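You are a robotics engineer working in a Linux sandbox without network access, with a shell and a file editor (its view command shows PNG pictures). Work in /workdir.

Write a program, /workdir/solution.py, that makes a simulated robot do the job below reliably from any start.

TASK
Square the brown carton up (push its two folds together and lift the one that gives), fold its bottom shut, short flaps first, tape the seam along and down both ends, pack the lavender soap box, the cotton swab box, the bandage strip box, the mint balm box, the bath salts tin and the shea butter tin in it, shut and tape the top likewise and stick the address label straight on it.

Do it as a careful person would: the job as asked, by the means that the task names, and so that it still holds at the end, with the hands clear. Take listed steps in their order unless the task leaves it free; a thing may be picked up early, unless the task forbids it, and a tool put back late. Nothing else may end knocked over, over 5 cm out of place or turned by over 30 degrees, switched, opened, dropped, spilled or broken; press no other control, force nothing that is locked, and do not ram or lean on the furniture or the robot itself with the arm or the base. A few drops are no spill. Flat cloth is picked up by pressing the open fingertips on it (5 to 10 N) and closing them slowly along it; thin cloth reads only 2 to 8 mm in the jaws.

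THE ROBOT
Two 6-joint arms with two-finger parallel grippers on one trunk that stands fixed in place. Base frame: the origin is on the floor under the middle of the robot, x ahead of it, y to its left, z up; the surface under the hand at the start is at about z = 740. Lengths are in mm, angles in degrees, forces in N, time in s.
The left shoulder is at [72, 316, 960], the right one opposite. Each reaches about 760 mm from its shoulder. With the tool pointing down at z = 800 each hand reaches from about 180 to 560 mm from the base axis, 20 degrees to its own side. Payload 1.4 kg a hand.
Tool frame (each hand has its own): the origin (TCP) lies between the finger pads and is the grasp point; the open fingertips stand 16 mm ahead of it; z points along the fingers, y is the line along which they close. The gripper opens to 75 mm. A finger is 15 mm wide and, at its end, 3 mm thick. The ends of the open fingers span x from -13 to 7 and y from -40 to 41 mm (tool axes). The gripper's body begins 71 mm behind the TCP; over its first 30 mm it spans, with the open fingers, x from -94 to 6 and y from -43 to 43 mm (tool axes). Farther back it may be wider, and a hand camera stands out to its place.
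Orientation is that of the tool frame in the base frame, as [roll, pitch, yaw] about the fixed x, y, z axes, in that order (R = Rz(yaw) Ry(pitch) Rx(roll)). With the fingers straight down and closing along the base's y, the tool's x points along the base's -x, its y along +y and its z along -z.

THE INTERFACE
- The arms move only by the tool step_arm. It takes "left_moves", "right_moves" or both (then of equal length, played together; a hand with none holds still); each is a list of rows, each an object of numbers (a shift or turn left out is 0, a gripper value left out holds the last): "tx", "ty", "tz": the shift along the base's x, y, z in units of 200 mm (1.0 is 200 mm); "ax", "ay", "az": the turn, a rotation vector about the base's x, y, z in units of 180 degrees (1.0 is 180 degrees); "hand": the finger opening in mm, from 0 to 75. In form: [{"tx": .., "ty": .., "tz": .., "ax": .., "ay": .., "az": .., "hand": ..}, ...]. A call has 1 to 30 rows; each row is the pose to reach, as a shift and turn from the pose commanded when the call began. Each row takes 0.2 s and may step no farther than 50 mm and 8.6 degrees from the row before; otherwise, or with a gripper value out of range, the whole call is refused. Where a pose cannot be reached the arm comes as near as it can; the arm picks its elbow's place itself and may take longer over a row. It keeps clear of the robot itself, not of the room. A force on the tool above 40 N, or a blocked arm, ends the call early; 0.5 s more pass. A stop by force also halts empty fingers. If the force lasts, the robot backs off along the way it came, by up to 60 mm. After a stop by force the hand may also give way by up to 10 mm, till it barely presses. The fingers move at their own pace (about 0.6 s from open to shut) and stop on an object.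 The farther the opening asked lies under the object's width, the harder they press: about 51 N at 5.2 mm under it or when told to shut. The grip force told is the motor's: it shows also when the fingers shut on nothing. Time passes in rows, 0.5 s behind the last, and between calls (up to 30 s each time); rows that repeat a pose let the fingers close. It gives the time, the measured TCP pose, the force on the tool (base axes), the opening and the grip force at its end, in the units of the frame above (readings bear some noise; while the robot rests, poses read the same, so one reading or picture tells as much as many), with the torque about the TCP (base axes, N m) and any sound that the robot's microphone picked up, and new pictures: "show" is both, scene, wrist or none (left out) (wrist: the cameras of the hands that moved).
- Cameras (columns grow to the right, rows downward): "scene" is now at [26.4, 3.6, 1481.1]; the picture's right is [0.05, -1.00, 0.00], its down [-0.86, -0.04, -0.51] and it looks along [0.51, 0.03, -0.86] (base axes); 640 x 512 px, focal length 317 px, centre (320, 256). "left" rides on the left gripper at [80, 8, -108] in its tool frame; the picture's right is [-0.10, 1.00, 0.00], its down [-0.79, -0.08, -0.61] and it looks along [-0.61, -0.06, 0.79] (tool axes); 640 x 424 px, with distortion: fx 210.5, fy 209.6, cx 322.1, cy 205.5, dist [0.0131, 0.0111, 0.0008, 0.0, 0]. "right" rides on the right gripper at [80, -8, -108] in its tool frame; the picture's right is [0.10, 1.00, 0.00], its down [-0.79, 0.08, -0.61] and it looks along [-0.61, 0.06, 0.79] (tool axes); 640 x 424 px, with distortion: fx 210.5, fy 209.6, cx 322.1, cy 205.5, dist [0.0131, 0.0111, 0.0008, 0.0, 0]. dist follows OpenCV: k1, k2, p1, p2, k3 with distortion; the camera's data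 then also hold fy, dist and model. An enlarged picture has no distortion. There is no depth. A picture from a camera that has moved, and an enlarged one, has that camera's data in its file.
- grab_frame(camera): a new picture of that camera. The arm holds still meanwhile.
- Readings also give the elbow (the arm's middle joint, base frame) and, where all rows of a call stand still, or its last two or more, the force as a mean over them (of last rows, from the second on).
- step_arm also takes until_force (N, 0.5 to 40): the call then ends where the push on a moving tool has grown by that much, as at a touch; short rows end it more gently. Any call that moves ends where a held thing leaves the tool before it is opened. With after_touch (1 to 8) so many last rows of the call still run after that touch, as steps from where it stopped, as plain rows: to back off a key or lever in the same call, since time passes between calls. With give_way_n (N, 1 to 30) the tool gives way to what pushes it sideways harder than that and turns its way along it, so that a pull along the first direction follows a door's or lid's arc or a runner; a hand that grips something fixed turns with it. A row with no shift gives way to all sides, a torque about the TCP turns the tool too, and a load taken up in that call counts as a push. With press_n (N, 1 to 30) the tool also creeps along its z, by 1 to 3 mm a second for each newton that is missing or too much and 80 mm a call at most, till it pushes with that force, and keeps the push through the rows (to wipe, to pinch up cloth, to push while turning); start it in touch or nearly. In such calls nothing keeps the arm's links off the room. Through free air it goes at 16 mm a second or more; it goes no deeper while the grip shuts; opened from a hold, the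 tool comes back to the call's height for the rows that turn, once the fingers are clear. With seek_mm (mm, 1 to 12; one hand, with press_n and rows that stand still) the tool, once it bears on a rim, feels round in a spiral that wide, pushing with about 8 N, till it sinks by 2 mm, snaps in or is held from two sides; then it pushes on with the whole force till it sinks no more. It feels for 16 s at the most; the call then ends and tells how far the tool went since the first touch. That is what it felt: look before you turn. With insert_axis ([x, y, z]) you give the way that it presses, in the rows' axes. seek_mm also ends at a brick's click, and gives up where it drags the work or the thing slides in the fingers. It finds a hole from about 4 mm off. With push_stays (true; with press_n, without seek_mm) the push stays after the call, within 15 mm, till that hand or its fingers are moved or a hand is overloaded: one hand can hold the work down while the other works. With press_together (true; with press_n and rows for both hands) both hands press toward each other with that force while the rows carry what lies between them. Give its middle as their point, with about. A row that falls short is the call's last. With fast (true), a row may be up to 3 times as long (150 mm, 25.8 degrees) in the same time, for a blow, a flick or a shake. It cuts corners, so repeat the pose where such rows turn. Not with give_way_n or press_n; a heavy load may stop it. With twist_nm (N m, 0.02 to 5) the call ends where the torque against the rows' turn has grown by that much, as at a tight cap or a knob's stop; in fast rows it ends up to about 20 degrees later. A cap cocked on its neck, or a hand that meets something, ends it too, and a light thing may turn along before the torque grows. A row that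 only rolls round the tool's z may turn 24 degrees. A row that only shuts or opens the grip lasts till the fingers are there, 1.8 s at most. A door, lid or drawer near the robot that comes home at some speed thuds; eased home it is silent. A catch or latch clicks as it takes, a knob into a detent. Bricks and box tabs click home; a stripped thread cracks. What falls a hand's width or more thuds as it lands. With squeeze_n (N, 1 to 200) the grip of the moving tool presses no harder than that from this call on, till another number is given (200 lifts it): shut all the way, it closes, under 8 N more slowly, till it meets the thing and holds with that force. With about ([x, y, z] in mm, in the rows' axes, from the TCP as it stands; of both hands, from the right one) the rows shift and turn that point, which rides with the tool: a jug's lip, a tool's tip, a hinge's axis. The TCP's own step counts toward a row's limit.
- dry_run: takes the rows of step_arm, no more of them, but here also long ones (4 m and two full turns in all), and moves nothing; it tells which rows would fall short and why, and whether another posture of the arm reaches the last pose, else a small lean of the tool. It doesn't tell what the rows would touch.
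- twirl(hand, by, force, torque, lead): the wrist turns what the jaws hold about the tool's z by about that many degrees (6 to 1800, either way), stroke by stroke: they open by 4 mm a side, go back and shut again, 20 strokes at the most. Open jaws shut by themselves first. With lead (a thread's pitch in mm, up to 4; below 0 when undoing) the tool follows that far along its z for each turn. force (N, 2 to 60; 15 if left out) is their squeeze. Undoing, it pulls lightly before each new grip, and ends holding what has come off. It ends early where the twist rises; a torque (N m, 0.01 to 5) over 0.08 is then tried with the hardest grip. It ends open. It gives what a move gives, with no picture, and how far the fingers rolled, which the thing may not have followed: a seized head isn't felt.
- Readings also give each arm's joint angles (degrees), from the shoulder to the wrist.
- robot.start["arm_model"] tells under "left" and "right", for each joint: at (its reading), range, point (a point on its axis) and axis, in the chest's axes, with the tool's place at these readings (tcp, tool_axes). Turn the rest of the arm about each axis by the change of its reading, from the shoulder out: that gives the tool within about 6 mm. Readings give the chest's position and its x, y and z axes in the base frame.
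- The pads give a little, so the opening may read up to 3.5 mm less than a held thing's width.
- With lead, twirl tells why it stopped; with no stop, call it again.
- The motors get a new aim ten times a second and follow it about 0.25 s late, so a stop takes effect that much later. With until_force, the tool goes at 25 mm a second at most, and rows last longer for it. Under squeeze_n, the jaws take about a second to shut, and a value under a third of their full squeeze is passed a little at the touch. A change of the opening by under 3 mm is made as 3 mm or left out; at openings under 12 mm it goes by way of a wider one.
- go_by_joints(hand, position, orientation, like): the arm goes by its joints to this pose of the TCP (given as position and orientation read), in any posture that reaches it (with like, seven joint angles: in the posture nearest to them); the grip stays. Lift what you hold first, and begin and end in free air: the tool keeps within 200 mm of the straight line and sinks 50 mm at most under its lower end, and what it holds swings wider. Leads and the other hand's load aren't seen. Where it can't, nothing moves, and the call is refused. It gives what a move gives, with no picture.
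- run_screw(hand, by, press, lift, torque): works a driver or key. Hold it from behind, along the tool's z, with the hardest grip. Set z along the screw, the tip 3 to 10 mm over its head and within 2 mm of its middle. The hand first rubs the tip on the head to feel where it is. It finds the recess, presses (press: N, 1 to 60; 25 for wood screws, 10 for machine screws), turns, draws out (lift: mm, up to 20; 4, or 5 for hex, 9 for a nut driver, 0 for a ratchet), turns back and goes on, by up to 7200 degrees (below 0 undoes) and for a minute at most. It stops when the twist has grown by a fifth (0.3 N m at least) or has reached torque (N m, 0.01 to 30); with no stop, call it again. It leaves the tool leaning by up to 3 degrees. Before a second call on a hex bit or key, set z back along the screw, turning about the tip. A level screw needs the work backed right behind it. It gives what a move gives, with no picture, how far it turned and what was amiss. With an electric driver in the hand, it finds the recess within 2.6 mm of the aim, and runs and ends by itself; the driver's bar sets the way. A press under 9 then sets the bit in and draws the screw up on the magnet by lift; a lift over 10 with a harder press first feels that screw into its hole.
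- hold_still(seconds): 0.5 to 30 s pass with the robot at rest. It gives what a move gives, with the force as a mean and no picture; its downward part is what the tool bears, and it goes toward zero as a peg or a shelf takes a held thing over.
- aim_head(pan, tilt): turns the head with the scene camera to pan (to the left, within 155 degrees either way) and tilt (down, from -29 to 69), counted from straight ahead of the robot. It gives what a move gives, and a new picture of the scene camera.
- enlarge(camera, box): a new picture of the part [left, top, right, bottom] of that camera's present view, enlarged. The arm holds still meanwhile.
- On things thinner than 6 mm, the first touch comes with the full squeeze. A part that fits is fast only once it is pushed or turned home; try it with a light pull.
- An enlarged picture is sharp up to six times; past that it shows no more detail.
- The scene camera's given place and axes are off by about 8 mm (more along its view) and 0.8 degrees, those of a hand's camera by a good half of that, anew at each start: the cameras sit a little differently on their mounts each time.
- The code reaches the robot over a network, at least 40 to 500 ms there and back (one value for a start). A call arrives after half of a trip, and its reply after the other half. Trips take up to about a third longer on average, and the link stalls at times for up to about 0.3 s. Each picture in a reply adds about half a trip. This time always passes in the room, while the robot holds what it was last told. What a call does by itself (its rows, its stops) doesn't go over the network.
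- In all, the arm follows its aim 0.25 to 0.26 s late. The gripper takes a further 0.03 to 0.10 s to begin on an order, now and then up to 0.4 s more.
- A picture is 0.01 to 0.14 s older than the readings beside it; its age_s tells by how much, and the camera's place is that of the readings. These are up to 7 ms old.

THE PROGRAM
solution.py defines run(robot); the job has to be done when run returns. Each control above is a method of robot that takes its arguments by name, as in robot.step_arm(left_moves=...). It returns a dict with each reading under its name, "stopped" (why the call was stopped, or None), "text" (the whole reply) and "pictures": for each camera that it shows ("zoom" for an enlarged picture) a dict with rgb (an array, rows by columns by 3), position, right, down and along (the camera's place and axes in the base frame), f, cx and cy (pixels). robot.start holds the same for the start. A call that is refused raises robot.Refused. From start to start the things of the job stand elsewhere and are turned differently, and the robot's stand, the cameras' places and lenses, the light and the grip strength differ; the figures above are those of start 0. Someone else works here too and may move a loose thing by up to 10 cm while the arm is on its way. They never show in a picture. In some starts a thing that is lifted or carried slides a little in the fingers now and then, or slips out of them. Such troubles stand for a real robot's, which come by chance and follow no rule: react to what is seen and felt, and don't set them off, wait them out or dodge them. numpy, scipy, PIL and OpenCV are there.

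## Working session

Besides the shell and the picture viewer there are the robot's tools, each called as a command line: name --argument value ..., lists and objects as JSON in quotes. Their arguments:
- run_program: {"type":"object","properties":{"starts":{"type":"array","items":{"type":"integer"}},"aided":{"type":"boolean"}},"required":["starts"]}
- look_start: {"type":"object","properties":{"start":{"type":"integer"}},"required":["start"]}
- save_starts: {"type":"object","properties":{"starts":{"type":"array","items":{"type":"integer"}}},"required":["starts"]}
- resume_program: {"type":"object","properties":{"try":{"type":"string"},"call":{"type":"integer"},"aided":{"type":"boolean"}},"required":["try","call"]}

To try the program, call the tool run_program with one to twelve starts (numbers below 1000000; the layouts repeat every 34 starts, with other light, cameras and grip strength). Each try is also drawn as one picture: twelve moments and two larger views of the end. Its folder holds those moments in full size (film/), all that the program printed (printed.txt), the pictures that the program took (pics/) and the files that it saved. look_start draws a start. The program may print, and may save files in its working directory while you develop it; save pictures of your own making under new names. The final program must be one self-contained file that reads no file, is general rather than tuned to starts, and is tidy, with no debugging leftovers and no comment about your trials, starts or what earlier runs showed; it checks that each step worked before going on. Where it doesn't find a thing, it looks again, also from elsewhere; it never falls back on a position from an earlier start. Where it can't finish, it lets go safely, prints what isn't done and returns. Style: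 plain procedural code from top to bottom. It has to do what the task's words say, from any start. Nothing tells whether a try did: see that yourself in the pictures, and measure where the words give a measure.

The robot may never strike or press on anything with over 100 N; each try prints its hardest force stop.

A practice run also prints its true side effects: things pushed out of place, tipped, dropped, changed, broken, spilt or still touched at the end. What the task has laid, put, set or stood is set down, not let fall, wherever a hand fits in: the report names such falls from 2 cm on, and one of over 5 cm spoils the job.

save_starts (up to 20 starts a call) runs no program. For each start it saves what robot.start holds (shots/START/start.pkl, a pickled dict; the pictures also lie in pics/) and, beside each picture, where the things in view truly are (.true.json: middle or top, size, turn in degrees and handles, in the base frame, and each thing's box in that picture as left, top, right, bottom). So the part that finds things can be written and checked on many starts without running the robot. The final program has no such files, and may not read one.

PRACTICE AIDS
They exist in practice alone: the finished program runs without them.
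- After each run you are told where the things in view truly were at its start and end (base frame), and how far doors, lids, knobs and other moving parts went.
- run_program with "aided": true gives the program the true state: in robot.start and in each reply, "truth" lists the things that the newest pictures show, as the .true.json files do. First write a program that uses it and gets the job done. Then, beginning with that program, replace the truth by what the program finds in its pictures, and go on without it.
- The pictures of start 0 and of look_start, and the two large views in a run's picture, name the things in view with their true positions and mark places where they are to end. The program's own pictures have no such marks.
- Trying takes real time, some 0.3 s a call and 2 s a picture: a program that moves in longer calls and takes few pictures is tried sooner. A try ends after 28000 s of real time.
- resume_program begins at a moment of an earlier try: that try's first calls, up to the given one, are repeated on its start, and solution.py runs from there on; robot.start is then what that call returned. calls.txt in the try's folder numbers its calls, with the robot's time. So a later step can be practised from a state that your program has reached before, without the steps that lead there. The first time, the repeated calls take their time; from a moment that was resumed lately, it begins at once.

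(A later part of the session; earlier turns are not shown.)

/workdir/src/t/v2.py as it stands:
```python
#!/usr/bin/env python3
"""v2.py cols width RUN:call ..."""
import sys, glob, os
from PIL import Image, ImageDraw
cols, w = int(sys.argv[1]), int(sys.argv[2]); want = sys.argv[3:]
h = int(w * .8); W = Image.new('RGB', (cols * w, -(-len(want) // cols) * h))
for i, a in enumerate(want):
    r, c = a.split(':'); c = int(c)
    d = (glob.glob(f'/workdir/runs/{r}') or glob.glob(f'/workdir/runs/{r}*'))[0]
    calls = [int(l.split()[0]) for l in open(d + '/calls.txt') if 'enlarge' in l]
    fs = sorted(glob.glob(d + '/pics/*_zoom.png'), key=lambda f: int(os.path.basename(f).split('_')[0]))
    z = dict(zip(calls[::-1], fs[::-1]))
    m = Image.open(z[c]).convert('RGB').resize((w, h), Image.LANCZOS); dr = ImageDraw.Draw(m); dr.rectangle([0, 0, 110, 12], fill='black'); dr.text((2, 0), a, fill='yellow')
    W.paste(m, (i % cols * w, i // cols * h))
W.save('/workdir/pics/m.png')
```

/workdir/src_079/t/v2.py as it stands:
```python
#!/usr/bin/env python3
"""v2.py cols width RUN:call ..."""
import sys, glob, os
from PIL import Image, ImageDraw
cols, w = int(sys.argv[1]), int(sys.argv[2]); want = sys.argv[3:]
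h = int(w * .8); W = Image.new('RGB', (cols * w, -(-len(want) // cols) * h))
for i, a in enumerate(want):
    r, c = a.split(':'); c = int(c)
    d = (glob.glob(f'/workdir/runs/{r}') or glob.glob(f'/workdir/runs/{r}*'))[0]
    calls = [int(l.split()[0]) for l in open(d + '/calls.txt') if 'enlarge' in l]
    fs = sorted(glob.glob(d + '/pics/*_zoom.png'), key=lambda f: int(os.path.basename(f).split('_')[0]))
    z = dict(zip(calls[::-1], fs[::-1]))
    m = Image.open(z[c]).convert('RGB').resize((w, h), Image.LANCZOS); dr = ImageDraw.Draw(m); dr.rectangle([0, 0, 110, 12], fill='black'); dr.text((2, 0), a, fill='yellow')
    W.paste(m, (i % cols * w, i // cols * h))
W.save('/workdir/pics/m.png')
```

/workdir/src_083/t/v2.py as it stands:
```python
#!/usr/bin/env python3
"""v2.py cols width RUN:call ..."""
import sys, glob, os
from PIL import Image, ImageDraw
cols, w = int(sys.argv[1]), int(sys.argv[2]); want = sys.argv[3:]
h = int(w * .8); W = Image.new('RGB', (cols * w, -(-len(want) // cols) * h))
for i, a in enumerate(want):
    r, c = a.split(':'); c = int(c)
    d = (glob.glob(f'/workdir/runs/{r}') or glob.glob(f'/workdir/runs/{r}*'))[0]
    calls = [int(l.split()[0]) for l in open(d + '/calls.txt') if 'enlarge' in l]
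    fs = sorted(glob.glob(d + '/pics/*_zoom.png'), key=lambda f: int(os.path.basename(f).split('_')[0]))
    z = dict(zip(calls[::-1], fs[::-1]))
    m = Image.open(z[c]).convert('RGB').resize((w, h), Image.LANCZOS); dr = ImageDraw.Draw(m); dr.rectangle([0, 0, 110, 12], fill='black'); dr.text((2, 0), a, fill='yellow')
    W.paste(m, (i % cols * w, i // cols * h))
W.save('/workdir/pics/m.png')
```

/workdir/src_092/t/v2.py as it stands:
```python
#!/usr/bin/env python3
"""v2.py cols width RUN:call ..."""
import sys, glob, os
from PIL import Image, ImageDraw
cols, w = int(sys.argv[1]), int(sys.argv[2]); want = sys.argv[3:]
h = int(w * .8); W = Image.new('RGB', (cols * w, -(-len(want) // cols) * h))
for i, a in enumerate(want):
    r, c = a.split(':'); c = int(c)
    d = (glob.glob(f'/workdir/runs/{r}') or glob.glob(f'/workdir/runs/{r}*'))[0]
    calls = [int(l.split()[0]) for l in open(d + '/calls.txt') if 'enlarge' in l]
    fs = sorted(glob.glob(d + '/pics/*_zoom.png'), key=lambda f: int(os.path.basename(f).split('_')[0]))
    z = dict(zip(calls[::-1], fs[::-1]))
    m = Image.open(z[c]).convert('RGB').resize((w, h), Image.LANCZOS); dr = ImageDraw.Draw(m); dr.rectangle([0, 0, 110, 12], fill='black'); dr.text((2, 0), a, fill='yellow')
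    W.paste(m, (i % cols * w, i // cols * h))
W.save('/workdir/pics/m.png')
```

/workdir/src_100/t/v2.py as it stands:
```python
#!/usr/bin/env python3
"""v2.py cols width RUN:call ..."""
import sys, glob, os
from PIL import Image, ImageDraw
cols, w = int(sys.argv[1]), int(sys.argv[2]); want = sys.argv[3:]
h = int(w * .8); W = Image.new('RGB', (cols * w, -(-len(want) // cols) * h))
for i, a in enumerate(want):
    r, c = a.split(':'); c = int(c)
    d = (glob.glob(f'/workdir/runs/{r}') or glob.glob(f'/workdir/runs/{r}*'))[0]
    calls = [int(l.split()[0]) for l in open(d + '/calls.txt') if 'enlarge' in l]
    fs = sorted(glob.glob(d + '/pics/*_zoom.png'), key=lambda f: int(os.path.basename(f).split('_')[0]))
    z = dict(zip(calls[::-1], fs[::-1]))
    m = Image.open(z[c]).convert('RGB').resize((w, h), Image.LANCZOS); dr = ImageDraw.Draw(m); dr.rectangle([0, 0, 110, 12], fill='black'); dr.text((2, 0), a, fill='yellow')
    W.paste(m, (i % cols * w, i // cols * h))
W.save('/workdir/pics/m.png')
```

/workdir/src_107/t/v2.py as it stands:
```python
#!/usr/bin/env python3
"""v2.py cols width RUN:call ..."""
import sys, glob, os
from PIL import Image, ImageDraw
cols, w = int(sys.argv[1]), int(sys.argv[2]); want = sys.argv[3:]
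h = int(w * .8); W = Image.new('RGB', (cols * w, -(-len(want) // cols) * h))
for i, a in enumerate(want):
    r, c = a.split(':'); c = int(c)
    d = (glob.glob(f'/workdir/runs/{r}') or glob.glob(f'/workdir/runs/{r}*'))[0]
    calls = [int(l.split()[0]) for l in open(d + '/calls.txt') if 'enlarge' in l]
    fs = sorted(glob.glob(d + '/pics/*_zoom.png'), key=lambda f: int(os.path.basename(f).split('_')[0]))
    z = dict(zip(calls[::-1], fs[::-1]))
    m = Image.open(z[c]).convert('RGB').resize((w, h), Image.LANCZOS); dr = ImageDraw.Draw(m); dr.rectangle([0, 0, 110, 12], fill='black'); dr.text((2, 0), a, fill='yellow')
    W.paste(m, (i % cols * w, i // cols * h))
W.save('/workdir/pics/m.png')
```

run_program --starts '[2001,2006,2011,2016,2021,2026,2031,2036,2041,2046]'

```text
start 2001: the program ran to its end; ended at 1155 s after 520 calls; force stops 0; side effects: none; picture: runs/109_start2001/film.png
truly, at the start (base frame, mm): lavender soap box middle [454.0, 342.0, 763.0], turned 88.0 degrees; brown carton inside top [431.0, 124.0, 818.0], turned -97.0 degrees; cotton swab box middle [457.0, 451.0, 764.0], turned 88.0 degrees; bandage strip box middle [538.0, 339.0, 762.0], turned 88.0 degrees; mint balm box middle [542.0, 449.0, 766.0], turned 88.0 degrees; bath salts tin middle [618.0, 336.0, 773.0], turned 88.0 degrees; shea butter tin middle [622.0, 446.0, 766.0], turned 88.0 degrees; address label middle [580.0, -398.0, 824.0], turned -90.0 degrees; brown carton back bottom flap middle [370.0, -20.0, 751.0], turned to 0.0 degrees (shut 90.0, open 0.0); brown carton front bottom flap middle [387.0, 129.0, 742.0], turned to 0.0 degrees (shut 90.0, open 0.0); brown carton back wall middle [456.0, -30.0, 751.0], turned to 178.0 degrees (shut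 90.0, open 0.0); brown carton left bottom flap middle [395.0, 164.0, 748.0], turned to 0.0 degrees (shut 90.0, open 0.0); brown carton left wall middle [477.0, 154.0, 748.0], turned to 2.0 degrees (shut 90.0, open 0.0); brown carton back top flap middle [541.0, -40.0, 751.0], turned to 0.0 degrees (shut 90.0, open 0.0); toiletries work board middle [545.0, 394.0, 744.0], turned 88.0 degrees; brown carton front top flap middle [559.0, 109.0, 742.0], turned to 0.0 degrees (shut 90.0, open 0.0)
truly, at the end (base frame, mm): brown carton middle [544.0, -60.0, 790.0], turned -121.0 degrees; lavender soap box middle [478.0, -104.0, 761.0], turned 60.0 degrees; brown carton inside top [478.0, -20.0, 748.0], turned -121.0 degrees; cotton swab box middle [549.0, 13.0, 762.0], turned 58.0 degrees; bandage strip box middle [422.0, -76.0, 760.0], turned -122.0 degrees; bath salts tin middle [519.0, -45.0, 767.0], turned 69.0 degrees; address label middle [449.0, -2.0, 840.0], turned -31.0 degrees
truly, parts that move: brown carton back bottom flap turns from 90 (shut) to 0 (open) degrees: 0 at the start, -10.5 to 90.3 on the way, 90 at the end; brown carton front bottom flap turns from 90 (shut) to 0 (open) degrees: 0 at the start, -1 to 90.3 on the way, 90 at the end; brown carton back wall turns from 90 (shut) to 0 (open) degrees: 178 at the start, 45 to 178 on the way, 92.5 at the end; brown carton left bottom flap turns from 90 (shut) to 0 (open) degrees: 0 at the start, 0 to 112.3 on the way, 89.7 at the end; brown carton left wall turns from 90 (shut) to 0 (open) degrees: 2 at the start, 2 to 135 on the way, 87.5 at the end; brown carton back top flap turns from 90 (shut) to 0 (open) degrees: 0 at the start, -1.3 to 90.3 on the way, 90.3 at the end; brown carton front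 top flap turns from 90 (shut) to 0 (open) degrees: 0 at the start, -10.6 to 90.3 on the way, 90.2 at the end; brown carton left top flap turns from 90 (shut) to 0 (open) degrees: 0 at the start, 0 to 109.6 on the way, 89.9 at the end
Mishap: the shea butter tin has been moved.

start 2006: the program ran to its end; ended at 1263 s after 525 calls; force stops 0; side effects: none; picture: runs/109_start2006/film.png
truly, at the start (base frame, mm): brown carton middle [428.0, 104.0, 742.0], turned -101.0 degrees; lavender soap box middle [505.0, 297.0, 763.0], turned 178.0 degrees; brown carton inside top [387.0, 111.0, 818.0], turned -101.0 degrees; cotton swab box middle [395.0, 300.0, 764.0], turned 178.0 degrees; bandage strip box middle [507.0, 382.0, 762.0], turned 178.0 degrees; mint balm box middle [397.0, 385.0, 766.0], turned 178.0 degrees; bath salts tin middle [510.0, 462.0, 773.0], turned 178.0 degrees; shea butter tin middle [400.0, 465.0, 766.0], turned 178.0 degrees; address label middle [480.0, -398.0, 824.0], turned -90.0 degrees; brown carton back bottom flap middle [316.0, -28.0, 751.0], turned to 0.0 degrees (shut 90.0, open 0.0); brown carton right bottom flap middle [313.0, -63.0, 744.0], turned to -0.0 degrees (shut 90.0, open 0.0); brown carton back wall middle [401.0, -44.0, 751.0], turned to 178.0 degrees (shut 90.0, open 0.0); brown carton front bottom flap middle [343.0, 120.0, 742.0], turned to 0.0 degrees (shut 90.0, open 0.0); brown carton left bottom flap middle [354.0, 153.0, 748.0], turned to 0.0 degrees (shut 90.0, open 0.0); brown carton left wall middle [435.0, 138.0, 748.0], turned to 2.0 degrees (shut 90.0, open 0.0); brown carton back top flap middle [485.0, -60.0, 751.0], turned to 0.0 degrees (shut 90.0, open 0.0)
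truly, at the end (base frame, mm): brown carton middle [533.0, -62.0, 790.0], turned -120.0 degrees; brown carton inside top [467.0, -24.0, 748.0], turned -120.0 degrees; cotton swab box middle [538.0, 18.0, 762.0], turned -118.0 degrees; bandage strip box middle [414.0, -75.0, 760.0], turned 61.0 degrees; bath salts tin middle [507.0, -50.0, 767.0], turned -41.0 degrees; shea butter tin middle [447.0, -17.0, 760.0], turned 57.0 degrees; address label middle [438.0, -7.0, 840.0], turned -29.0 degrees; toiletries work board middle [453.0, 388.0, 744.0], turned 178.0 degrees; label feeder middle [506.0, -398.0, 786.0], turned -90.0 degrees; packing work board middle [455.0, -335.0, 744.0], turned -90.0 degrees; red tape gun middle [449.0, -270.0, 778.0], turned -1.0 degrees
truly, parts that move: brown carton back bottom flap turns from 90 (shut) to 0 (open) degrees: 0 at the start, -10.2 to 90.3 on the way, 90 at the end; brown carton right bottom flap turns from 90 (shut) to 0 (open) degrees: -0 at the start, -0 to 115.4 on the way, 89.7 at the end; brown carton back wall turns from 90 (shut) to 0 (open) degrees: 178 at the start, 45 to 178 on the way, 92.2 at the end; brown carton front bottom flap turns from 90 (shut) to 0 (open) degrees: 0 at the start, -0.3 to 90.3 on the way, 90 at the end; brown carton left bottom flap turns from 90 (shut) to 0 (open) degrees: 0 at the start, 0 to 110.2 on the way, 89.7 at the end; brown carton left wall turns from 90 (shut) to 0 (open) degrees: 2 at the start, 2 to 135 on the way, 87.8 at the end; brown carton back top flap turns from 90 (shut) to 0 (open) degrees: 0 at the start, -0.9 to 90.3 on the way, 90.2 at the end; brown carton left top flap turns from 90 (shut) to 0 (open) degrees: 0 at the start, -0.3 to 108.7 on the way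, 89.9 at the end

start 2011: the program ran to its end; ended at 1197 s after 517 calls; force stops 0; side effects: none; picture: runs/109_start2011/film.png
truly, at the start (base frame, mm): brown carton middle [402.0, 27.0, 742.0], turned -91.0 degrees; lavender soap box middle [427.0, 225.0, 763.0], turned 141.0 degrees; brown carton inside top [360.0, 28.0, 818.0], turned -91.0 degrees; cotton swab box middle [341.0, 294.0, 764.0], turned 141.0 degrees; bandage strip box middle [480.0, 290.0, 762.0], turned 141.0 degrees; mint balm box middle [395.0, 360.0, 766.0], turned 141.0 degrees; bath salts tin middle [531.0, 352.0, 773.0], turned 141.0 degrees; shea butter tin middle [446.0, 422.0, 766.0], turned 141.0 degrees; address label middle [466.0, -439.0, 824.0], turned -87.0 degrees; brown carton back bottom flap middle [313.0, -121.0, 751.0], turned to 0.0 degrees (shut 90.0, open 0.0); brown carton front bottom flap middle [316.0, 29.0, 742.0], turned to 0.0 degrees (shut 90.0, open 0.0); brown carton left bottom flap middle [320.0, 64.0, 748.0], turned to 0.0 degrees (shut 90.0, open 0.0); brown carton back wall middle [399.0, -123.0, 751.0], turned to 178.0 degrees (shut 90.0, open 0.0); toiletries work board middle [441.0, 329.0, 744.0], turned 141.0 degrees; brown carton left wall middle [403.0, 62.0, 748.0], turned to 2.0 degrees (shut 90.0, open 0.0); brown carton back top flap middle [485.0, -124.0, 751.0], turned to 0.0 degrees (shut 90.0, open 0.0)
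truly, at the end (base frame, mm): brown carton middle [526.0, -63.0, 790.0], turned -121.0 degrees; lavender soap box middle [463.0, -106.0, 761.0], turned 62.0 degrees; brown carton inside top [460.0, -23.0, 748.0], turned -121.0 degrees; cotton swab box middle [532.0, 9.0, 762.0], turned -121.0 degrees; bandage strip box middle [408.0, -73.0, 760.0], turned 59.0 degrees; mint balm box middle [477.0, 43.0, 764.0], turned -121.0 degrees; bath salts tin middle [502.0, -52.0, 767.0], turned -64.0 degrees; shea butter tin middle [439.0, -19.0, 761.0], turned 21.0 degrees; address label middle [430.0, -4.0, 840.0], turned -30.0 degrees; label feeder middle [492.0, -438.0, 786.0], turned -87.0 degrees; packing work board middle [438.0, -378.0, 744.0], turned -87.0 degrees; red tape gun middle [429.0, -318.0, 778.0], turned 0.0 degrees; toiletries work board middle [441.0, 329.0, 744.0], turned 141.0 degrees
truly, parts that move: brown carton back bottom flap turns from 90 (shut) to 0 (open) degrees: 0 at the start, -10.1 to 90.3 on the way, 90 at the end; brown carton front bottom flap turns from 90 (shut) to 0 (open) degrees: 0 at the start, -1.3 to 90.3 on the way, 90 at the end; brown carton left bottom flap turns from 90 (shut) to 0 (open) degrees: 0 at the start, 0 to 113.2 on the way, 89.7 at the end; brown carton back wall turns from 90 (shut) to 0 (open) degrees: 178 at the start, 45 to 178 on the way, 92.5 at the end; brown carton left wall turns from 90 (shut) to 0 (open) degrees: 2 at the start, 2 to 135 on the way, 87.5 at the end; brown carton back top flap turns from 90 (shut) to 0 (open) degrees: 0 at the start, -1.1 to 90.3 on the way, 90.2 at the end; brown carton left top flap turns from 90 (shut) to 0 (open) degrees: 0 at the start, 0 to 108.3 on the way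, 89.9 at the end; brown carton front top flap turns from 90 (shut) to 0 (open) degrees: 0 at the start, -10.4 to 90.3 on the way, 90.2 at the end

start 2016: the program ran to its end; ended at 1155 s after 527 calls; force stops 0; side effects: none; picture: runs/109_start2016/film.png
truly, at the start (base frame, mm): brown carton middle [361.0, 68.0, 742.0], turned -87.0 degrees; lavender soap box middle [404.0, 469.0, 763.0], turned -18.0 degrees; brown carton inside top [319.0, 66.0, 818.0], turned -87.0 degrees; cotton swab box middle [509.0, 436.0, 764.0], turned -18.0 degrees; bandage strip box middle [378.0, 388.0, 762.0], turned -18.0 degrees; mint balm box middle [483.0, 355.0, 766.0], turned -18.0 degrees; bath salts tin middle [354.0, 312.0, 773.0], turned -18.0 degrees; shea butter tin middle [459.0, 279.0, 766.0], turned -18.0 degrees; address label middle [469.0, -420.0, 824.0], turned -89.0 degrees; brown carton front bottom flap middle [275.0, 64.0, 742.0], turned to 0.0 degrees (shut 90.0, open 0.0); brown carton back bottom flap middle [282.0, -86.0, 751.0], turned to 0.0 degrees (shut 90.0, open 0.0); brown carton left bottom flap middle [277.0, 99.0, 748.0], turned to 0.0 degrees (shut 90.0, open 0.0); toiletries work board middle [429.0, 367.0, 744.0], turned -18.0 degrees; brown carton back wall middle [368.0, -82.0, 751.0], turned to 178.0 degrees (shut 90.0, open 0.0); brown carton left wall middle [359.0, 103.0, 748.0], turned to 2.0 degrees (shut 90.0, open 0.0); brown carton front top flap middle [447.0, 72.0, 742.0], turned to 0.0 degrees (shut 90.0, open 0.0)
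truly, at the end (base frame, mm): brown carton middle [527.0, -62.0, 790.0], turned -120.0 degrees; lavender soap box middle [464.0, -109.0, 761.0], turned -118.0 degrees; brown carton inside top [460.0, -24.0, 748.0], turned -120.0 degrees; cotton swab box middle [529.0, 13.0, 762.0], turned 63.0 degrees; bandage strip box middle [408.0, -80.0, 760.0], turned -119.0 degrees; mint balm box middle [475.0, 46.0, 764.0], turned 61.0 degrees; bath salts tin middle [497.0, -57.0, 767.0], turned -134.0 degrees; shea butter tin middle [439.0, -20.0, 761.0], turned -136.0 degrees; address label middle [433.0, -8.0, 840.0], turned -29.0 degrees; toiletries work board middle [429.0, 367.0, 744.0], turned -18.0 degrees; label feeder middle [495.0, -420.0, 786.0], turned -89.0 degrees; packing work board middle [443.0, -358.0, 744.0], turned -89.0 degrees; red tape gun middle [437.0, -292.0, 778.0], turned 0.0 degrees
truly, parts that move: brown carton front bottom flap turns from 90 (shut) to 0 (open) degrees: 0 at the start, 0 to 90.3 on the way, 90 at the end; brown carton back bottom flap turns from 90 (shut) to 0 (open) degrees: 0 at the start, -10.8 to 90.3 on the way, 90 at the end; brown carton left bottom flap turns from 90 (shut) to 0 (open) degrees: 0 at the start, 0 to 110.8 on the way, 89.7 at the end; brown carton back wall turns from 90 (shut) to 0 (open) degrees: 178 at the start, 45 to 178 on the way, 92.5 at the end; brown carton left wall turns from 90 (shut) to 0 (open) degrees: 2 at the start, 2 to 135 on the way, 87.5 at the end; brown carton front top flap turns from 90 (shut) to 0 (open) degrees: 0 at the start, -10.4 to 90.3 on the way, 90.2 at the end; brown carton left top flap turns from 90 (shut) to 0 (open) degrees: 0 at the start, -0.6 to 108.9 on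 the way, 89.9 at the end; brown carton back top flap turns from 90 (shut) to 0 (open) degrees: 0 at the start, -0.9 to 90.3 on the way, 90.2 at the end
Mishap: the mint balm box has been moved.

start 2021: the program ran to its end; ended at 1192 s after 526 calls; force stops 0; side effects: none; picture: runs/109_start2021/film.png
truly, at the start (base frame, mm): brown carton middle [376.0, 0.0, 742.0], turned -77.0 degrees; lavender soap box middle [419.0, 401.0, 763.0], turned 15.0 degrees; brown carton inside top [335.0, -9.0, 818.0], turned -77.0 degrees; cotton swab box middle [525.0, 430.0, 764.0], turned 15.0 degrees; bandage strip box middle [441.0, 319.0, 762.0], turned 15.0 degrees; mint balm box middle [547.0, 348.0, 766.0], turned 15.0 degrees; bath salts tin middle [462.0, 242.0, 773.0], turned 15.0 degrees; shea butter tin middle [568.0, 271.0, 766.0], turned 15.0 degrees; address label middle [418.0, -492.0, 824.0], turned -87.0 degrees; brown carton front bottom flap middle [291.0, -19.0, 742.0], turned to 0.0 degrees (shut 90.0, open 0.0); brown carton left bottom flap middle [287.0, 16.0, 748.0], turned to 0.0 degrees (shut 90.0, open 0.0); brown carton back bottom flap middle [325.0, -165.0, 751.0], turned to 0.0 degrees (shut 90.0, open 0.0); brown carton left wall middle [368.0, 34.0, 748.0], turned to 2.0 degrees (shut 90.0, open 0.0); toiletries work board middle [496.0, 329.0, 744.0], turned 15.0 degrees; brown carton back wall middle [409.0, -146.0, 751.0], turned to 178.0 degrees (shut 90.0, open 0.0); brown carton left top flap middle [448.0, 53.0, 748.0], turned to 0.0 degrees (shut 90.0, open 0.0)
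truly, at the end (base frame, mm): brown carton middle [480.0, -58.0, 790.0], turned -121.0 degrees; lavender soap box middle [415.0, -102.0, 761.0], turned -118.0 degrees; brown carton inside top [414.0, -19.0, 748.0], turned -121.0 degrees; cotton swab box middle [484.0, 18.0, 762.0], turned 58.0 degrees; bandage strip box middle [364.0, -72.0, 760.0], turned -120.0 degrees; mint balm box middle [433.0, 51.0, 764.0], turned 60.0 degrees; bath salts tin middle [454.0, -48.0, 767.0], turned -107.0 degrees; shea butter tin middle [397.0, -12.0, 761.0], turned 156.0 degrees; address label middle [385.0, 2.0, 840.0], turned -31.0 degrees; label feeder middle [444.0, -491.0, 786.0], turned -87.0 degrees; packing work board middle [390.0, -431.0, 744.0], turned -87.0 degrees; red tape gun middle [381.0, -365.0, 778.0], turned 2.0 degrees; toiletries work board middle [496.0, 329.0, 744.0], turned 15.0 degrees
truly, parts that move: brown carton front bottom flap turns from 90 (shut) to 0 (open) degrees: 0 at the start, -0.7 to 90.3 on the way, 90 at the end; brown carton left bottom flap turns from 90 (shut) to 0 (open) degrees: 0 at the start, 0 to 111.8 on the way, 89.7 at the end; brown carton back bottom flap turns from 90 (shut) to 0 (open) degrees: 0 at the start, -10.5 to 90.3 on the way, 90 at the end; brown carton left wall turns from 90 (shut) to 0 (open) degrees: 2 at the start, 2 to 135 on the way, 87.6 at the end; brown carton back wall turns from 90 (shut) to 0 (open) degrees: 178 at the start, 45 to 178 on the way, 92.4 at the end; brown carton left top flap turns from 90 (shut) to 0 (open) degrees: 0 at the start, -0.3 to 108.6 on the way, 89.9 at the end; brown carton front top flap turns from 90 (shut) to 0 (open) degrees: 0 at the start, -10.1 to 90.3 on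 the way, 90.2 at the end; brown carton back top flap turns from 90 (shut) to 0 (open) degrees: 0 at the start, -1.1 to 90.3 on the way, 90.3 at the end

start 2026: the program ran to its end; ended at 1145 s after 508 calls; force stops 0; side effects: none; picture: runs/109_start2026/film.png
truly, at the start (base frame, mm): brown carton middle [410.0, 165.0, 742.0], turned -82.0 degrees; lavender soap box middle [407.0, 557.0, 763.0], turned 15.0 degrees; brown carton inside top [369.0, 159.0, 818.0], turned -82.0 degrees; cotton swab box middle [513.0, 585.0, 764.0], turned 15.0 degrees; bandage strip box middle [428.0, 475.0, 762.0], turned 15.0 degrees; mint balm box middle [535.0, 503.0, 766.0], turned 15.0 degrees; bath salts tin middle [449.0, 398.0, 773.0], turned 15.0 degrees; shea butter tin middle [555.0, 426.0, 766.0], turned 15.0 degrees; address label middle [515.0, -350.0, 824.0], turned -89.0 degrees; brown carton back bottom flap middle [345.0, 5.0, 751.0], turned to 0.0 degrees (shut 90.0, open 0.0); brown carton front bottom flap middle [325.0, 154.0, 742.0], turned to 0.0 degrees (shut 90.0, open 0.0); brown carton left bottom flap middle [324.0, 189.0, 748.0], turned to 0.0 degrees (shut 90.0, open 0.0); brown carton back wall middle [430.0, 16.0, 751.0], turned to 178.0 degrees (shut 90.0, open 0.0); brown carton left wall middle [406.0, 200.0, 748.0], turned to 2.0 degrees (shut 90.0, open 0.0); brown carton back top flap middle [516.0, 28.0, 751.0], turned to 0.0 degrees (shut 90.0, open 0.0); toiletries work board middle [483.0, 484.0, 744.0], turned 15.0 degrees
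truly, at the end (base frame, mm): brown carton middle [536.0, -38.0, 790.0], turned -119.0 degrees; lavender soap box middle [472.0, -86.0, 761.0], turned -119.0 degrees; brown carton inside top [469.0, 0.0, 748.0], turned -119.0 degrees; cotton swab box middle [535.0, 33.0, 762.0], turned 62.0 degrees; bandage strip box middle [420.0, -55.0, 760.0], turned -120.0 degrees; bath salts tin middle [509.0, -27.0, 767.0], turned -109.0 degrees; shea butter tin middle [453.0, 7.0, 761.0], turned 137.0 degrees; address label middle [439.0, 12.0, 840.0], turned -30.0 degrees; toiletries work board middle [483.0, 484.0, 744.0], turned 15.0 degrees
truly, parts that move: brown carton back bottom flap turns from 90 (shut) to 0 (open) degrees: 0 at the start, -10.5 to 90.3 on the way, 90 at the end; brown carton front bottom flap turns from 90 (shut) to 0 (open) degrees: 0 at the start, -1 to 90.3 on the way, 90 at the end; brown carton left bottom flap turns from 90 (shut) to 0 (open) degrees: 0 at the start, 0 to 112.7 on the way, 89.7 at the end; brown carton back wall turns from 90 (shut) to 0 (open) degrees: 178 at the start, 45 to 178 on the way, 92.4 at the end; brown carton left wall turns from 90 (shut) to 0 (open) degrees: 2 at the start, 2 to 135 on the way, 87.6 at the end; brown carton back top flap turns from 90 (shut) to 0 (open) degrees: 0 at the start, -0.8 to 90.3 on the way, 90.3 at the end; brown carton left top flap turns from 90 (shut) to 0 (open) degrees: 0 at the start, 0 to 109.3 on the way, 90 at the end; brown carton front top flap turns from 90 (shut) to 0 (open) degrees: 0 at the start, -11 to 90.3 on the way, 90.2 at the end

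start 2031: the program ran to its end; ended at 1189 s after 524 calls; force stops 0; side effects: none; picture: runs/109_start2031/film.png
truly, at the start (base frame, mm): brown carton middle [318.0, -38.0, 742.0], turned -85.0 degrees; lavender soap box middle [360.0, 359.0, 763.0], turned 5.0 degrees; brown carton inside top [276.0, -41.0, 818.0], turned -85.0 degrees; cotton swab box middle [470.0, 369.0, 764.0], turned 5.0 degrees; bandage strip box middle [368.0, 275.0, 762.0], turned 5.0 degrees; mint balm box middle [477.0, 285.0, 766.0], turned 5.0 degrees; bath salts tin middle [375.0, 195.0, 773.0], turned 5.0 degrees; shea butter tin middle [485.0, 205.0, 766.0], turned 5.0 degrees; address label middle [430.0, -498.0, 824.0], turned -90.0 degrees; brown carton left bottom flap middle [233.0, -10.0, 748.0], turned to 0.0 degrees (shut 90.0, open 0.0); brown carton front bottom flap middle [232.0, -45.0, 742.0], turned to 0.0 degrees (shut 90.0, open 0.0); brown carton left wall middle [315.0, -3.0, 748.0], turned to 2.0 degrees (shut 90.0, open 0.0); toiletries work board middle [423.0, 275.0, 744.0], turned 5.0 degrees; brown carton back bottom flap middle [244.0, -194.0, 751.0], turned to 0.0 degrees (shut 90.0, open 0.0); brown carton back wall middle [330.0, -187.0, 751.0], turned to 178.0 degrees (shut 90.0, open 0.0); brown carton left top flap middle [397.0, 4.0, 748.0], turned to 0.0 degrees (shut 90.0, open 0.0)
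truly, at the end (base frame, mm): brown carton middle [490.0, -60.0, 790.0], turned -122.0 degrees; lavender soap box middle [427.0, -101.0, 761.0], turned -124.0 degrees; brown carton inside top [425.0, -19.0, 748.0], turned -122.0 degrees; cotton swab box middle [495.0, 19.0, 762.0], turned 60.0 degrees; bandage strip box middle [370.0, -71.0, 760.0], turned -122.0 degrees; mint balm box middle [446.0, 49.0, 764.0], turned 59.0 degrees; bath salts tin middle [464.0, -47.0, 767.0], turned -115.0 degrees; shea butter tin middle [406.0, -16.0, 761.0], turned -116.0 degrees; address label middle [403.0, 2.0, 840.0], turned -32.0 degrees; label feeder middle [456.0, -498.0, 786.0], turned -90.0 degrees; packing work board middle [405.0, -435.0, 744.0], turned -90.0 degrees; red tape gun middle [401.0, -368.0, 778.0], turned -1.0 degrees; toiletries work board middle [423.0, 275.0, 744.0], turned 5.0 degrees
truly, parts that move: brown carton left bottom flap turns from 90 (shut) to 0 (open) degrees: 0 at the start, 0 to 110.8 on the way, 89.7 at the end; brown carton front bottom flap turns from 90 (shut) to 0 (open) degrees: 0 at the start, -0.8 to 90.3 on the way, 90 at the end; brown carton left wall turns from 90 (shut) to 0 (open) degrees: 2 at the start, 2 to 135 on the way, 87.6 at the end; brown carton back bottom flap turns from 90 (shut) to 0 (open) degrees: 0 at the start, -10.8 to 90.3 on the way, 90 at the end; brown carton back wall turns from 90 (shut) to 0 (open) degrees: 178 at the start, 45 to 178 on the way, 92.4 at the end; brown carton left top flap turns from 90 (shut) to 0 (open) degrees: 0 at the start, 0 to 107.4 on the way, 90 at the end; brown carton front top flap turns from 90 (shut) to 0 (open) degrees: 0 at the start, -9.2 to 90.3 on the way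, 90.2 at the end; brown carton back top flap turns from 90 (shut) to 0 (open) degrees: 0 at the start, -1.3 to 90.3 on the way, 90.3 at the end

start 2036: the program ran to its end; ended at 1385 s after 521 calls; force stops 0; side effects: none; picture: runs/109_start2036/film.png
truly, at the start (base frame, mm): brown carton middle [420.0, -15.0, 742.0], turned -90.0 degrees; lavender soap box middle [437.0, 324.0, 763.0], turned 77.0 degrees; brown carton inside top [378.0, -15.0, 818.0], turned -90.0 degrees; cotton swab box middle [462.0, 432.0, 764.0], turned 77.0 degrees; bandage strip box middle [520.0, 305.0, 762.0], turned 77.0 degrees; mint balm box middle [545.0, 412.0, 766.0], turned 77.0 degrees; bath salts tin middle [598.0, 287.0, 773.0], turned 77.0 degrees; shea butter tin middle [623.0, 394.0, 766.0], turned 77.0 degrees; address label middle [480.0, -498.0, 824.0], turned -90.0 degrees; brown carton front bottom flap middle [334.0, -15.0, 742.0], turned to 0.0 degrees (shut 90.0, open 0.0); brown carton left bottom flap middle [338.0, 20.0, 748.0], turned to 0.0 degrees (shut 90.0, open 0.0); brown carton back bottom flap middle [334.0, -165.0, 751.0], turned to 0.0 degrees (shut 90.0, open 0.0); brown carton left wall middle [421.0, 20.0, 748.0], turned to 2.0 degrees (shut 90.0, open 0.0); brown carton back wall middle [420.0, -165.0, 751.0], turned to 178.0 degrees (shut 90.0, open 0.0); brown carton left top flap middle [503.0, 20.0, 748.0], turned to 0.0 degrees (shut 90.0, open 0.0); brown carton front top flap middle [507.0, -15.0, 742.0], turned to 0.0 degrees (shut 90.0, open 0.0)
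truly, at the end (base frame, mm): brown carton middle [534.0, -62.0, 790.0], turned -121.0 degrees; brown carton inside top [468.0, -22.0, 748.0], turned -121.0 degrees; cotton swab box middle [540.0, 11.0, 762.0], turned 59.0 degrees; mint balm box middle [486.0, 44.0, 764.0], turned 59.0 degrees; shea butter tin middle [455.0, -15.0, 761.0], turned -163.0 degrees; address label middle [442.0, -2.0, 840.0], turned -30.0 degrees; packing work board middle [455.0, -435.0, 744.0], turned -90.0 degrees; label feeder middle [506.0, -498.0, 786.0], turned -90.0 degrees; red tape gun middle [451.0, -369.0, 778.0], turned -2.0 degrees
truly, parts that move: brown carton front bottom flap turns from 90 (shut) to 0 (open) degrees: 0 at the start, -0.3 to 90.3 on the way, 90 at the end; brown carton left bottom flap turns from 90 (shut) to 0 (open) degrees: 0 at the start, 0 to 113.5 on the way, 89.7 at the end; brown carton back bottom flap turns from 90 (shut) to 0 (open) degrees: 0 at the start, -10.1 to 90.3 on the way, 90 at the end; brown carton left wall turns from 90 (shut) to 0 (open) degrees: 2 at the start, 2 to 135 on the way, 87.6 at the end; brown carton back wall turns from 90 (shut) to 0 (open) degrees: 178 at the start, 45 to 178 on the way, 92.4 at the end; brown carton left top flap turns from 90 (shut) to 0 (open) degrees: 0 at the start, 0 to 108.5 on the way, 89.9 at the end; brown carton front top flap turns from 90 (shut) to 0 (open) degrees: 0 at the start, -10.1 to 90.3 on the way, 90.2 at the end; brown carton back top flap turns from 90 (shut) to 0 (open) degrees: 0 at the start, -1.1 to 90.3 on the way, 90.2 at the end

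start 2041: the program ran to its end; ended at 1249 s after 474 calls; force stops 0; side effects: none; picture: runs/109_start2041/film.png
truly, at the start (base frame, mm): brown carton middle [471.0, 85.0, 742.0], turned -90.0 degrees; lavender soap box middle [694.0, 523.0, 763.0], turned -75.0 degrees; brown carton inside top [428.0, 85.0, 818.0], turned -90.0 degrees; cotton swab box middle [724.0, 417.0, 764.0], turned -75.0 degrees; bandage strip box middle [612.0, 500.0, 762.0], turned -75.0 degrees; mint balm box middle [642.0, 394.0, 766.0], turned -75.0 degrees; bath salts tin middle [535.0, 479.0, 773.0], turned -75.0 degrees; shea butter tin middle [564.0, 373.0, 766.0], turned -75.0 degrees; address label middle [530.0, -398.0, 824.0], turned -90.0 degrees; brown carton back bottom flap middle [384.0, -65.0, 751.0], turned to 0.0 degrees (shut 90.0, open 0.0); brown carton front bottom flap middle [384.0, 85.0, 742.0], turned to 0.0 degrees (shut 90.0, open 0.0); brown carton left bottom flap middle [388.0, 120.0, 748.0], turned to 0.0 degrees (shut 90.0, open 0.0); brown carton back wall middle [470.0, -65.0, 751.0], turned to 178.0 degrees (shut 90.0, open 0.0); brown carton left wall middle [471.0, 120.0, 748.0], turned to 2.0 degrees (shut 90.0, open 0.0); brown carton back top flap middle [557.0, -65.0, 751.0], turned to 0.0 degrees (shut 90.0, open 0.0); brown carton front top flap middle [557.0, 85.0, 742.0], turned to 0.0 degrees (shut 90.0, open 0.0)
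truly, at the end (base frame, mm): brown carton middle [469.0, 19.0, 790.0], turned -127.0 degrees; lavender soap box middle [481.0, 94.0, 761.0], turned 55.0 degrees; brown carton inside top [408.0, 66.0, 748.0], turned -127.0 degrees; cotton swab box middle [721.0, 418.0, 764.0], turned -74.0 degrees; bandage strip box middle [401.0, -23.0, 760.0], turned 53.0 degrees; mint balm box middle [353.0, 20.0, 764.0], turned -128.0 degrees; bath salts tin middle [447.0, 40.0, 768.0], turned -116.0 degrees; shea butter tin middle [558.0, 375.0, 766.0], turned -70.0 degrees; address label middle [530.0, -398.0, 824.0], turned -90.0 degrees; red tape gun middle [397.0, -343.0, 778.0], turned -89.0 degrees; label feeder middle [556.0, -398.0, 786.0], turned -90.0 degrees
truly, parts that move: brown carton back bottom flap turns from 90 (shut) to 0 (open) degrees: 0 at the start, -10.4 to 90.3 on the way, 90.1 at the end; brown carton front bottom flap turns from 90 (shut) to 0 (open) degrees: 0 at the start, -1.3 to 90.3 on the way, 90.1 at the end; brown carton left bottom flap turns from 90 (shut) to 0 (open) degrees: 0 at the start, 0 to 112.4 on the way, 89.8 at the end; brown carton back wall turns from 90 (shut) to 0 (open) degrees: 178 at the start, 45 to 178 on the way, 92.4 at the end; brown carton left wall turns from 90 (shut) to 0 (open) degrees: 2 at the start, 2 to 135 on the way, 87.6 at the end; brown carton back top flap turns from 90 (shut) to 0 (open) degrees: 0 at the start, -1.4 to 1.2 on the way, 0.1 at the end; brown carton front top flap turns from 90 (shut) to 0 (open) degrees: 0 at the start, -10.5 to 3.3 on the way, 0.1 at the end; brown carton left top flap turns from 90 (shut) to 0 (open) degrees: 0 at the start, -0.3 to 4.2 on the way, -0.3 at the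 end
Stopped at packing: the cotton swab box, the shea butter tin could not be packed. Not done: packing, bringing it back, folding the top shut, taping the top, putting the tape gun back, sticking the label on.

start 2046: the program ran to its end; ended at 95 s after 70 calls; force stops 0; side effects: none; picture: runs/109_start2046/film.png
truly, at the start (base frame, mm): lavender soap box middle [435.0, 251.0, 763.0], turned 143.0 degrees; brown carton inside top [387.0, 35.0, 818.0], turned -101.0 degrees; cotton swab box middle [347.0, 318.0, 764.0], turned 143.0 degrees; bandage strip box middle [486.0, 319.0, 762.0], turned 143.0 degrees; mint balm box middle [399.0, 385.0, 766.0], turned 143.0 degrees; bath salts tin middle [535.0, 382.0, 773.0], turned 143.0 degrees; shea butter tin middle [447.0, 449.0, 766.0], turned 143.0 degrees; address label middle [430.0, -448.0, 824.0], turned -90.0 degrees; brown carton back bottom flap middle [315.0, -104.0, 751.0], turned to 0.0 degrees (shut 90.0, open 0.0); brown carton front bottom flap middle [343.0, 44.0, 742.0], turned to 0.0 degrees (shut 90.0, open 0.0); brown carton left bottom flap middle [354.0, 77.0, 748.0], turned to 0.0 degrees (shut 90.0, open 0.0); brown carton back wall middle [399.0, -120.0, 751.0], turned to 178.0 degrees (shut 90.0, open 0.0); brown carton left wall middle [435.0, 62.0, 748.0], turned to 2.0 degrees (shut 90.0, open 0.0); brown carton back top flap middle [484.0, -137.0, 751.0], turned to 0.0 degrees (shut 90.0, open 0.0); toiletries work board middle [446.0, 356.0, 744.0], turned 143.0 degrees; brown carton front top flap middle [513.0, 11.0, 742.0], turned to 0.0 degrees (shut 90.0, open 0.0)
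truly, at the end (base frame, mm): lavender soap box middle [435.0, 251.0, 763.0], turned 143.0 degrees; brown carton inside top [387.0, 35.0, 818.0], turned -101.0 degrees; cotton swab box middle [347.0, 318.0, 764.0], turned 143.0 degrees; bandage strip box middle [486.0, 319.0, 762.0], turned 143.0 degrees; mint balm box middle [399.0, 385.0, 766.0], turned 143.0 degrees; bath salts tin middle [535.0, 382.0, 773.0], turned 143.0 degrees; shea butter tin middle [447.0, 449.0, 766.0], turned 143.0 degrees; address label middle [430.0, -448.0, 824.0], turned -90.0 degrees; label feeder middle [456.0, -448.0, 786.0], turned -90.0 degrees; packing work board middle [405.0, -385.0, 744.0], turned -90.0 degrees; red tape gun middle [403.0, -322.0, 778.0], turned 0.0 degrees; toiletries work board middle [446.0, 356.0, 744.0], turned 143.0 degrees
truly, parts that move: brown carton back bottom flap turns from 90 (shut) to 0 (open) degrees: 0 at the start, 0 to 0 on the way, 0 at the end; brown carton front bottom flap turns from 90 (shut) to 0 (open) degrees: 0 at the start, 0 to 0 on the way, 0 at the end; brown carton left bottom flap turns from 90 (shut) to 0 (open) degrees: 0 at the start, 0 to 0 on the way, 0 at the end; brown carton back wall turns from 90 (shut) to 0 (open) degrees: 178 at the start, 178 to 178 on the way, 178 at the end; brown carton left wall turns from 90 (shut) to 0 (open) degrees: 2 at the start, 2 to 2 on the way, 2 at the end; brown carton back top flap turns from 90 (shut) to 0 (open) degrees: 0 at the start, 0 to 0 on the way, 0 at the end; brown carton front top flap turns from 90 (shut) to 0 (open) degrees: 0 at the start, 0 to 0 on the way, 0 at the end; brown carton left top flap turns from 90 (shut) to 0 (open) degrees: 0 at the start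, 0 to 0 on the way, 0 at the end
Stopped at finding the things: the lavender soap box is not to be seen. Not done: finding the things, squaring the carton up, standing it bottom up, folding the bottom shut, taping the bottom, turning it upright, packing, bringing it back, folding the top shut, taping the top, putting the tape gun back, sticking the label on.
```

```bash
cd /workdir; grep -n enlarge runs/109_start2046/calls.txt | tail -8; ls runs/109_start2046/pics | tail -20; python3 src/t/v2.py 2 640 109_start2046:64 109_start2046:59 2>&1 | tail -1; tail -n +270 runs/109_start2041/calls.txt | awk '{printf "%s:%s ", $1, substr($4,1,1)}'
```

```text
54:54 81.6 s enlarge
55:55 82.0 s enlarge
56:56 82.1 s enlarge
57:57 82.5 s enlarge
58:58 82.9 s enlarge
59:59 83.3 s enlarge
61:61 84.9 s enlarge
64:64 87.8 s enlarge
065_zoom.json
065_zoom.png
066_zoom.json
066_zoom.png
067_zoom.json
067_zoom.png
068_zoom.json
068_zoom.png
069_scene.json
069_scene.png
070_zoom.json
070_zoom.png
071_scene.json
071_scene.png
072_scene.json
072_scene.png
073_zoom.json
073_zoom.png
074_scene.json
074_scene.png
270:s 271:s 272:s 273:s 274:s 275:e 276:s 277:s 278:s 279:s 280:s 281:e 282:e 283:s 284:s 285:s 286:s 287:s 288:e 289:e 290:s 291:e 292:s 293:s 294:s 295:s 296:s 297:s 298:s 299:s 300:s 301:s 302:e 303:s 304:s 305:s 306:s 307:s 308:e 309:e 310:s 311:s 312:s 313:s 314:s 315:e 316:e 317:s 318:s 319:s 320:s 321:s 322:s 323:s 324:e 325:e 326:s 327:s 328:s 329:s 330:s 331:s 332:s 333:e 334:s 335:s 336:s 337:s 338:s 339:e 340:e 341:s 342:s 343:s 344:s 345:s 346:e 347:e 348:s 349:e 350:s 351:s 352:s 353:s 354:s 355:s 356:s 357:s 358:s 359:e 360:s 361:s 362:s 363:s 364:s 365:e 366:e 367:s 368:s 369:s 370:s 371:s 372:e 373:e 374:s 375:e 376:s 377:s 378:s 379:s 380:s 381:s 382:s 383:s 384:s 385:e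 386:s 387:s 388:s 389:s 390:s 391:e 392:e 393:s 394:s 395:s 396:s 397:s 398:e 399:e 400:s 401:s 402:s 403:s 404:s 405:e 406:e 407:s 408:s 409:s 410:s 411:s 412:e 413:e 414:s 415:s 416:s 417:s 418:s 419:e 420:e 421:s 422:s 423:s 424:s 425:s 426:e 427:e 428:s 429:s 430:s 431:s 432:s 433:e 434:e 435:s 436:s 437:s 438:s 439:s 440:e 441:e 442:s 443:s 444:s 445:s 446:s 447:e 448:e 449:s 450:s 451:s 452:s 453:s 454:e 455:e 456:s 457:s 458:s 459:s 460:s 461:e 462:e 463:s 464:s 465:s 466:s 467:s 468:e 469:e 470:s 471:s 472:s 473:s 474:s 
```

```bash
cd /workdir; sed -n 50,70p runs/109_start2046/calls.txt; python3 - <<'EOF'
from PIL import Image
d='/workdir/runs/109_start2046/pics/'
fs=['067_zoom','068_zoom','070_zoom','074_scene']
W=Image.new('RGB',(1280,1024))
for i,f in enumerate(fs):
    W.paste(Image.open(d+f+'.png').convert('RGB').resize((640,512)),(i%2*640,i//2*512))
W.save('/workdir/pics/m.png')
EOF
python3 src/t/v2.py 4 400 109_start2041:392 109_start2041:399 109_start2041:406 109_start2041:469 && cp pics/m.png pics/m2.png; python3 - <<'EOF'
from PIL import Image
d='/workdir/runs/109_start2046/pics/'
fs=['067_zoom','068_zoom','070_zoom','074_scene']
W=Image.new('RGB',(1280,1024))
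for i,f in enumerate(fs):
    W.paste(Image.open(d+f+'.png').convert('RGB').resize((640,512)),(i%2*640,i//2*512))
W.save('/workdir/pics/m.png')
EOF
```

```text
50 65.8 s step_arm
51 65.8 s enlarge
52 68.7 s step_arm
53 81.4 s aim_head
54 81.6 s enlarge
55 82.0 s enlarge
56 82.1 s enlarge
57 82.5 s enlarge
58 82.9 s enlarge
59 83.3 s enlarge
60 84.8 s aim_head
61 84.9 s enlarge
62 86.4 s aim_head
63 87.7 s aim_head
64 87.8 s enlarge
65 89.3 s aim_head
66 90.8 s step_arm
67 92.0 s step_arm
68 93.4 s step_arm
69 94.6 s step_arm
70 95.4 s step_arm
```

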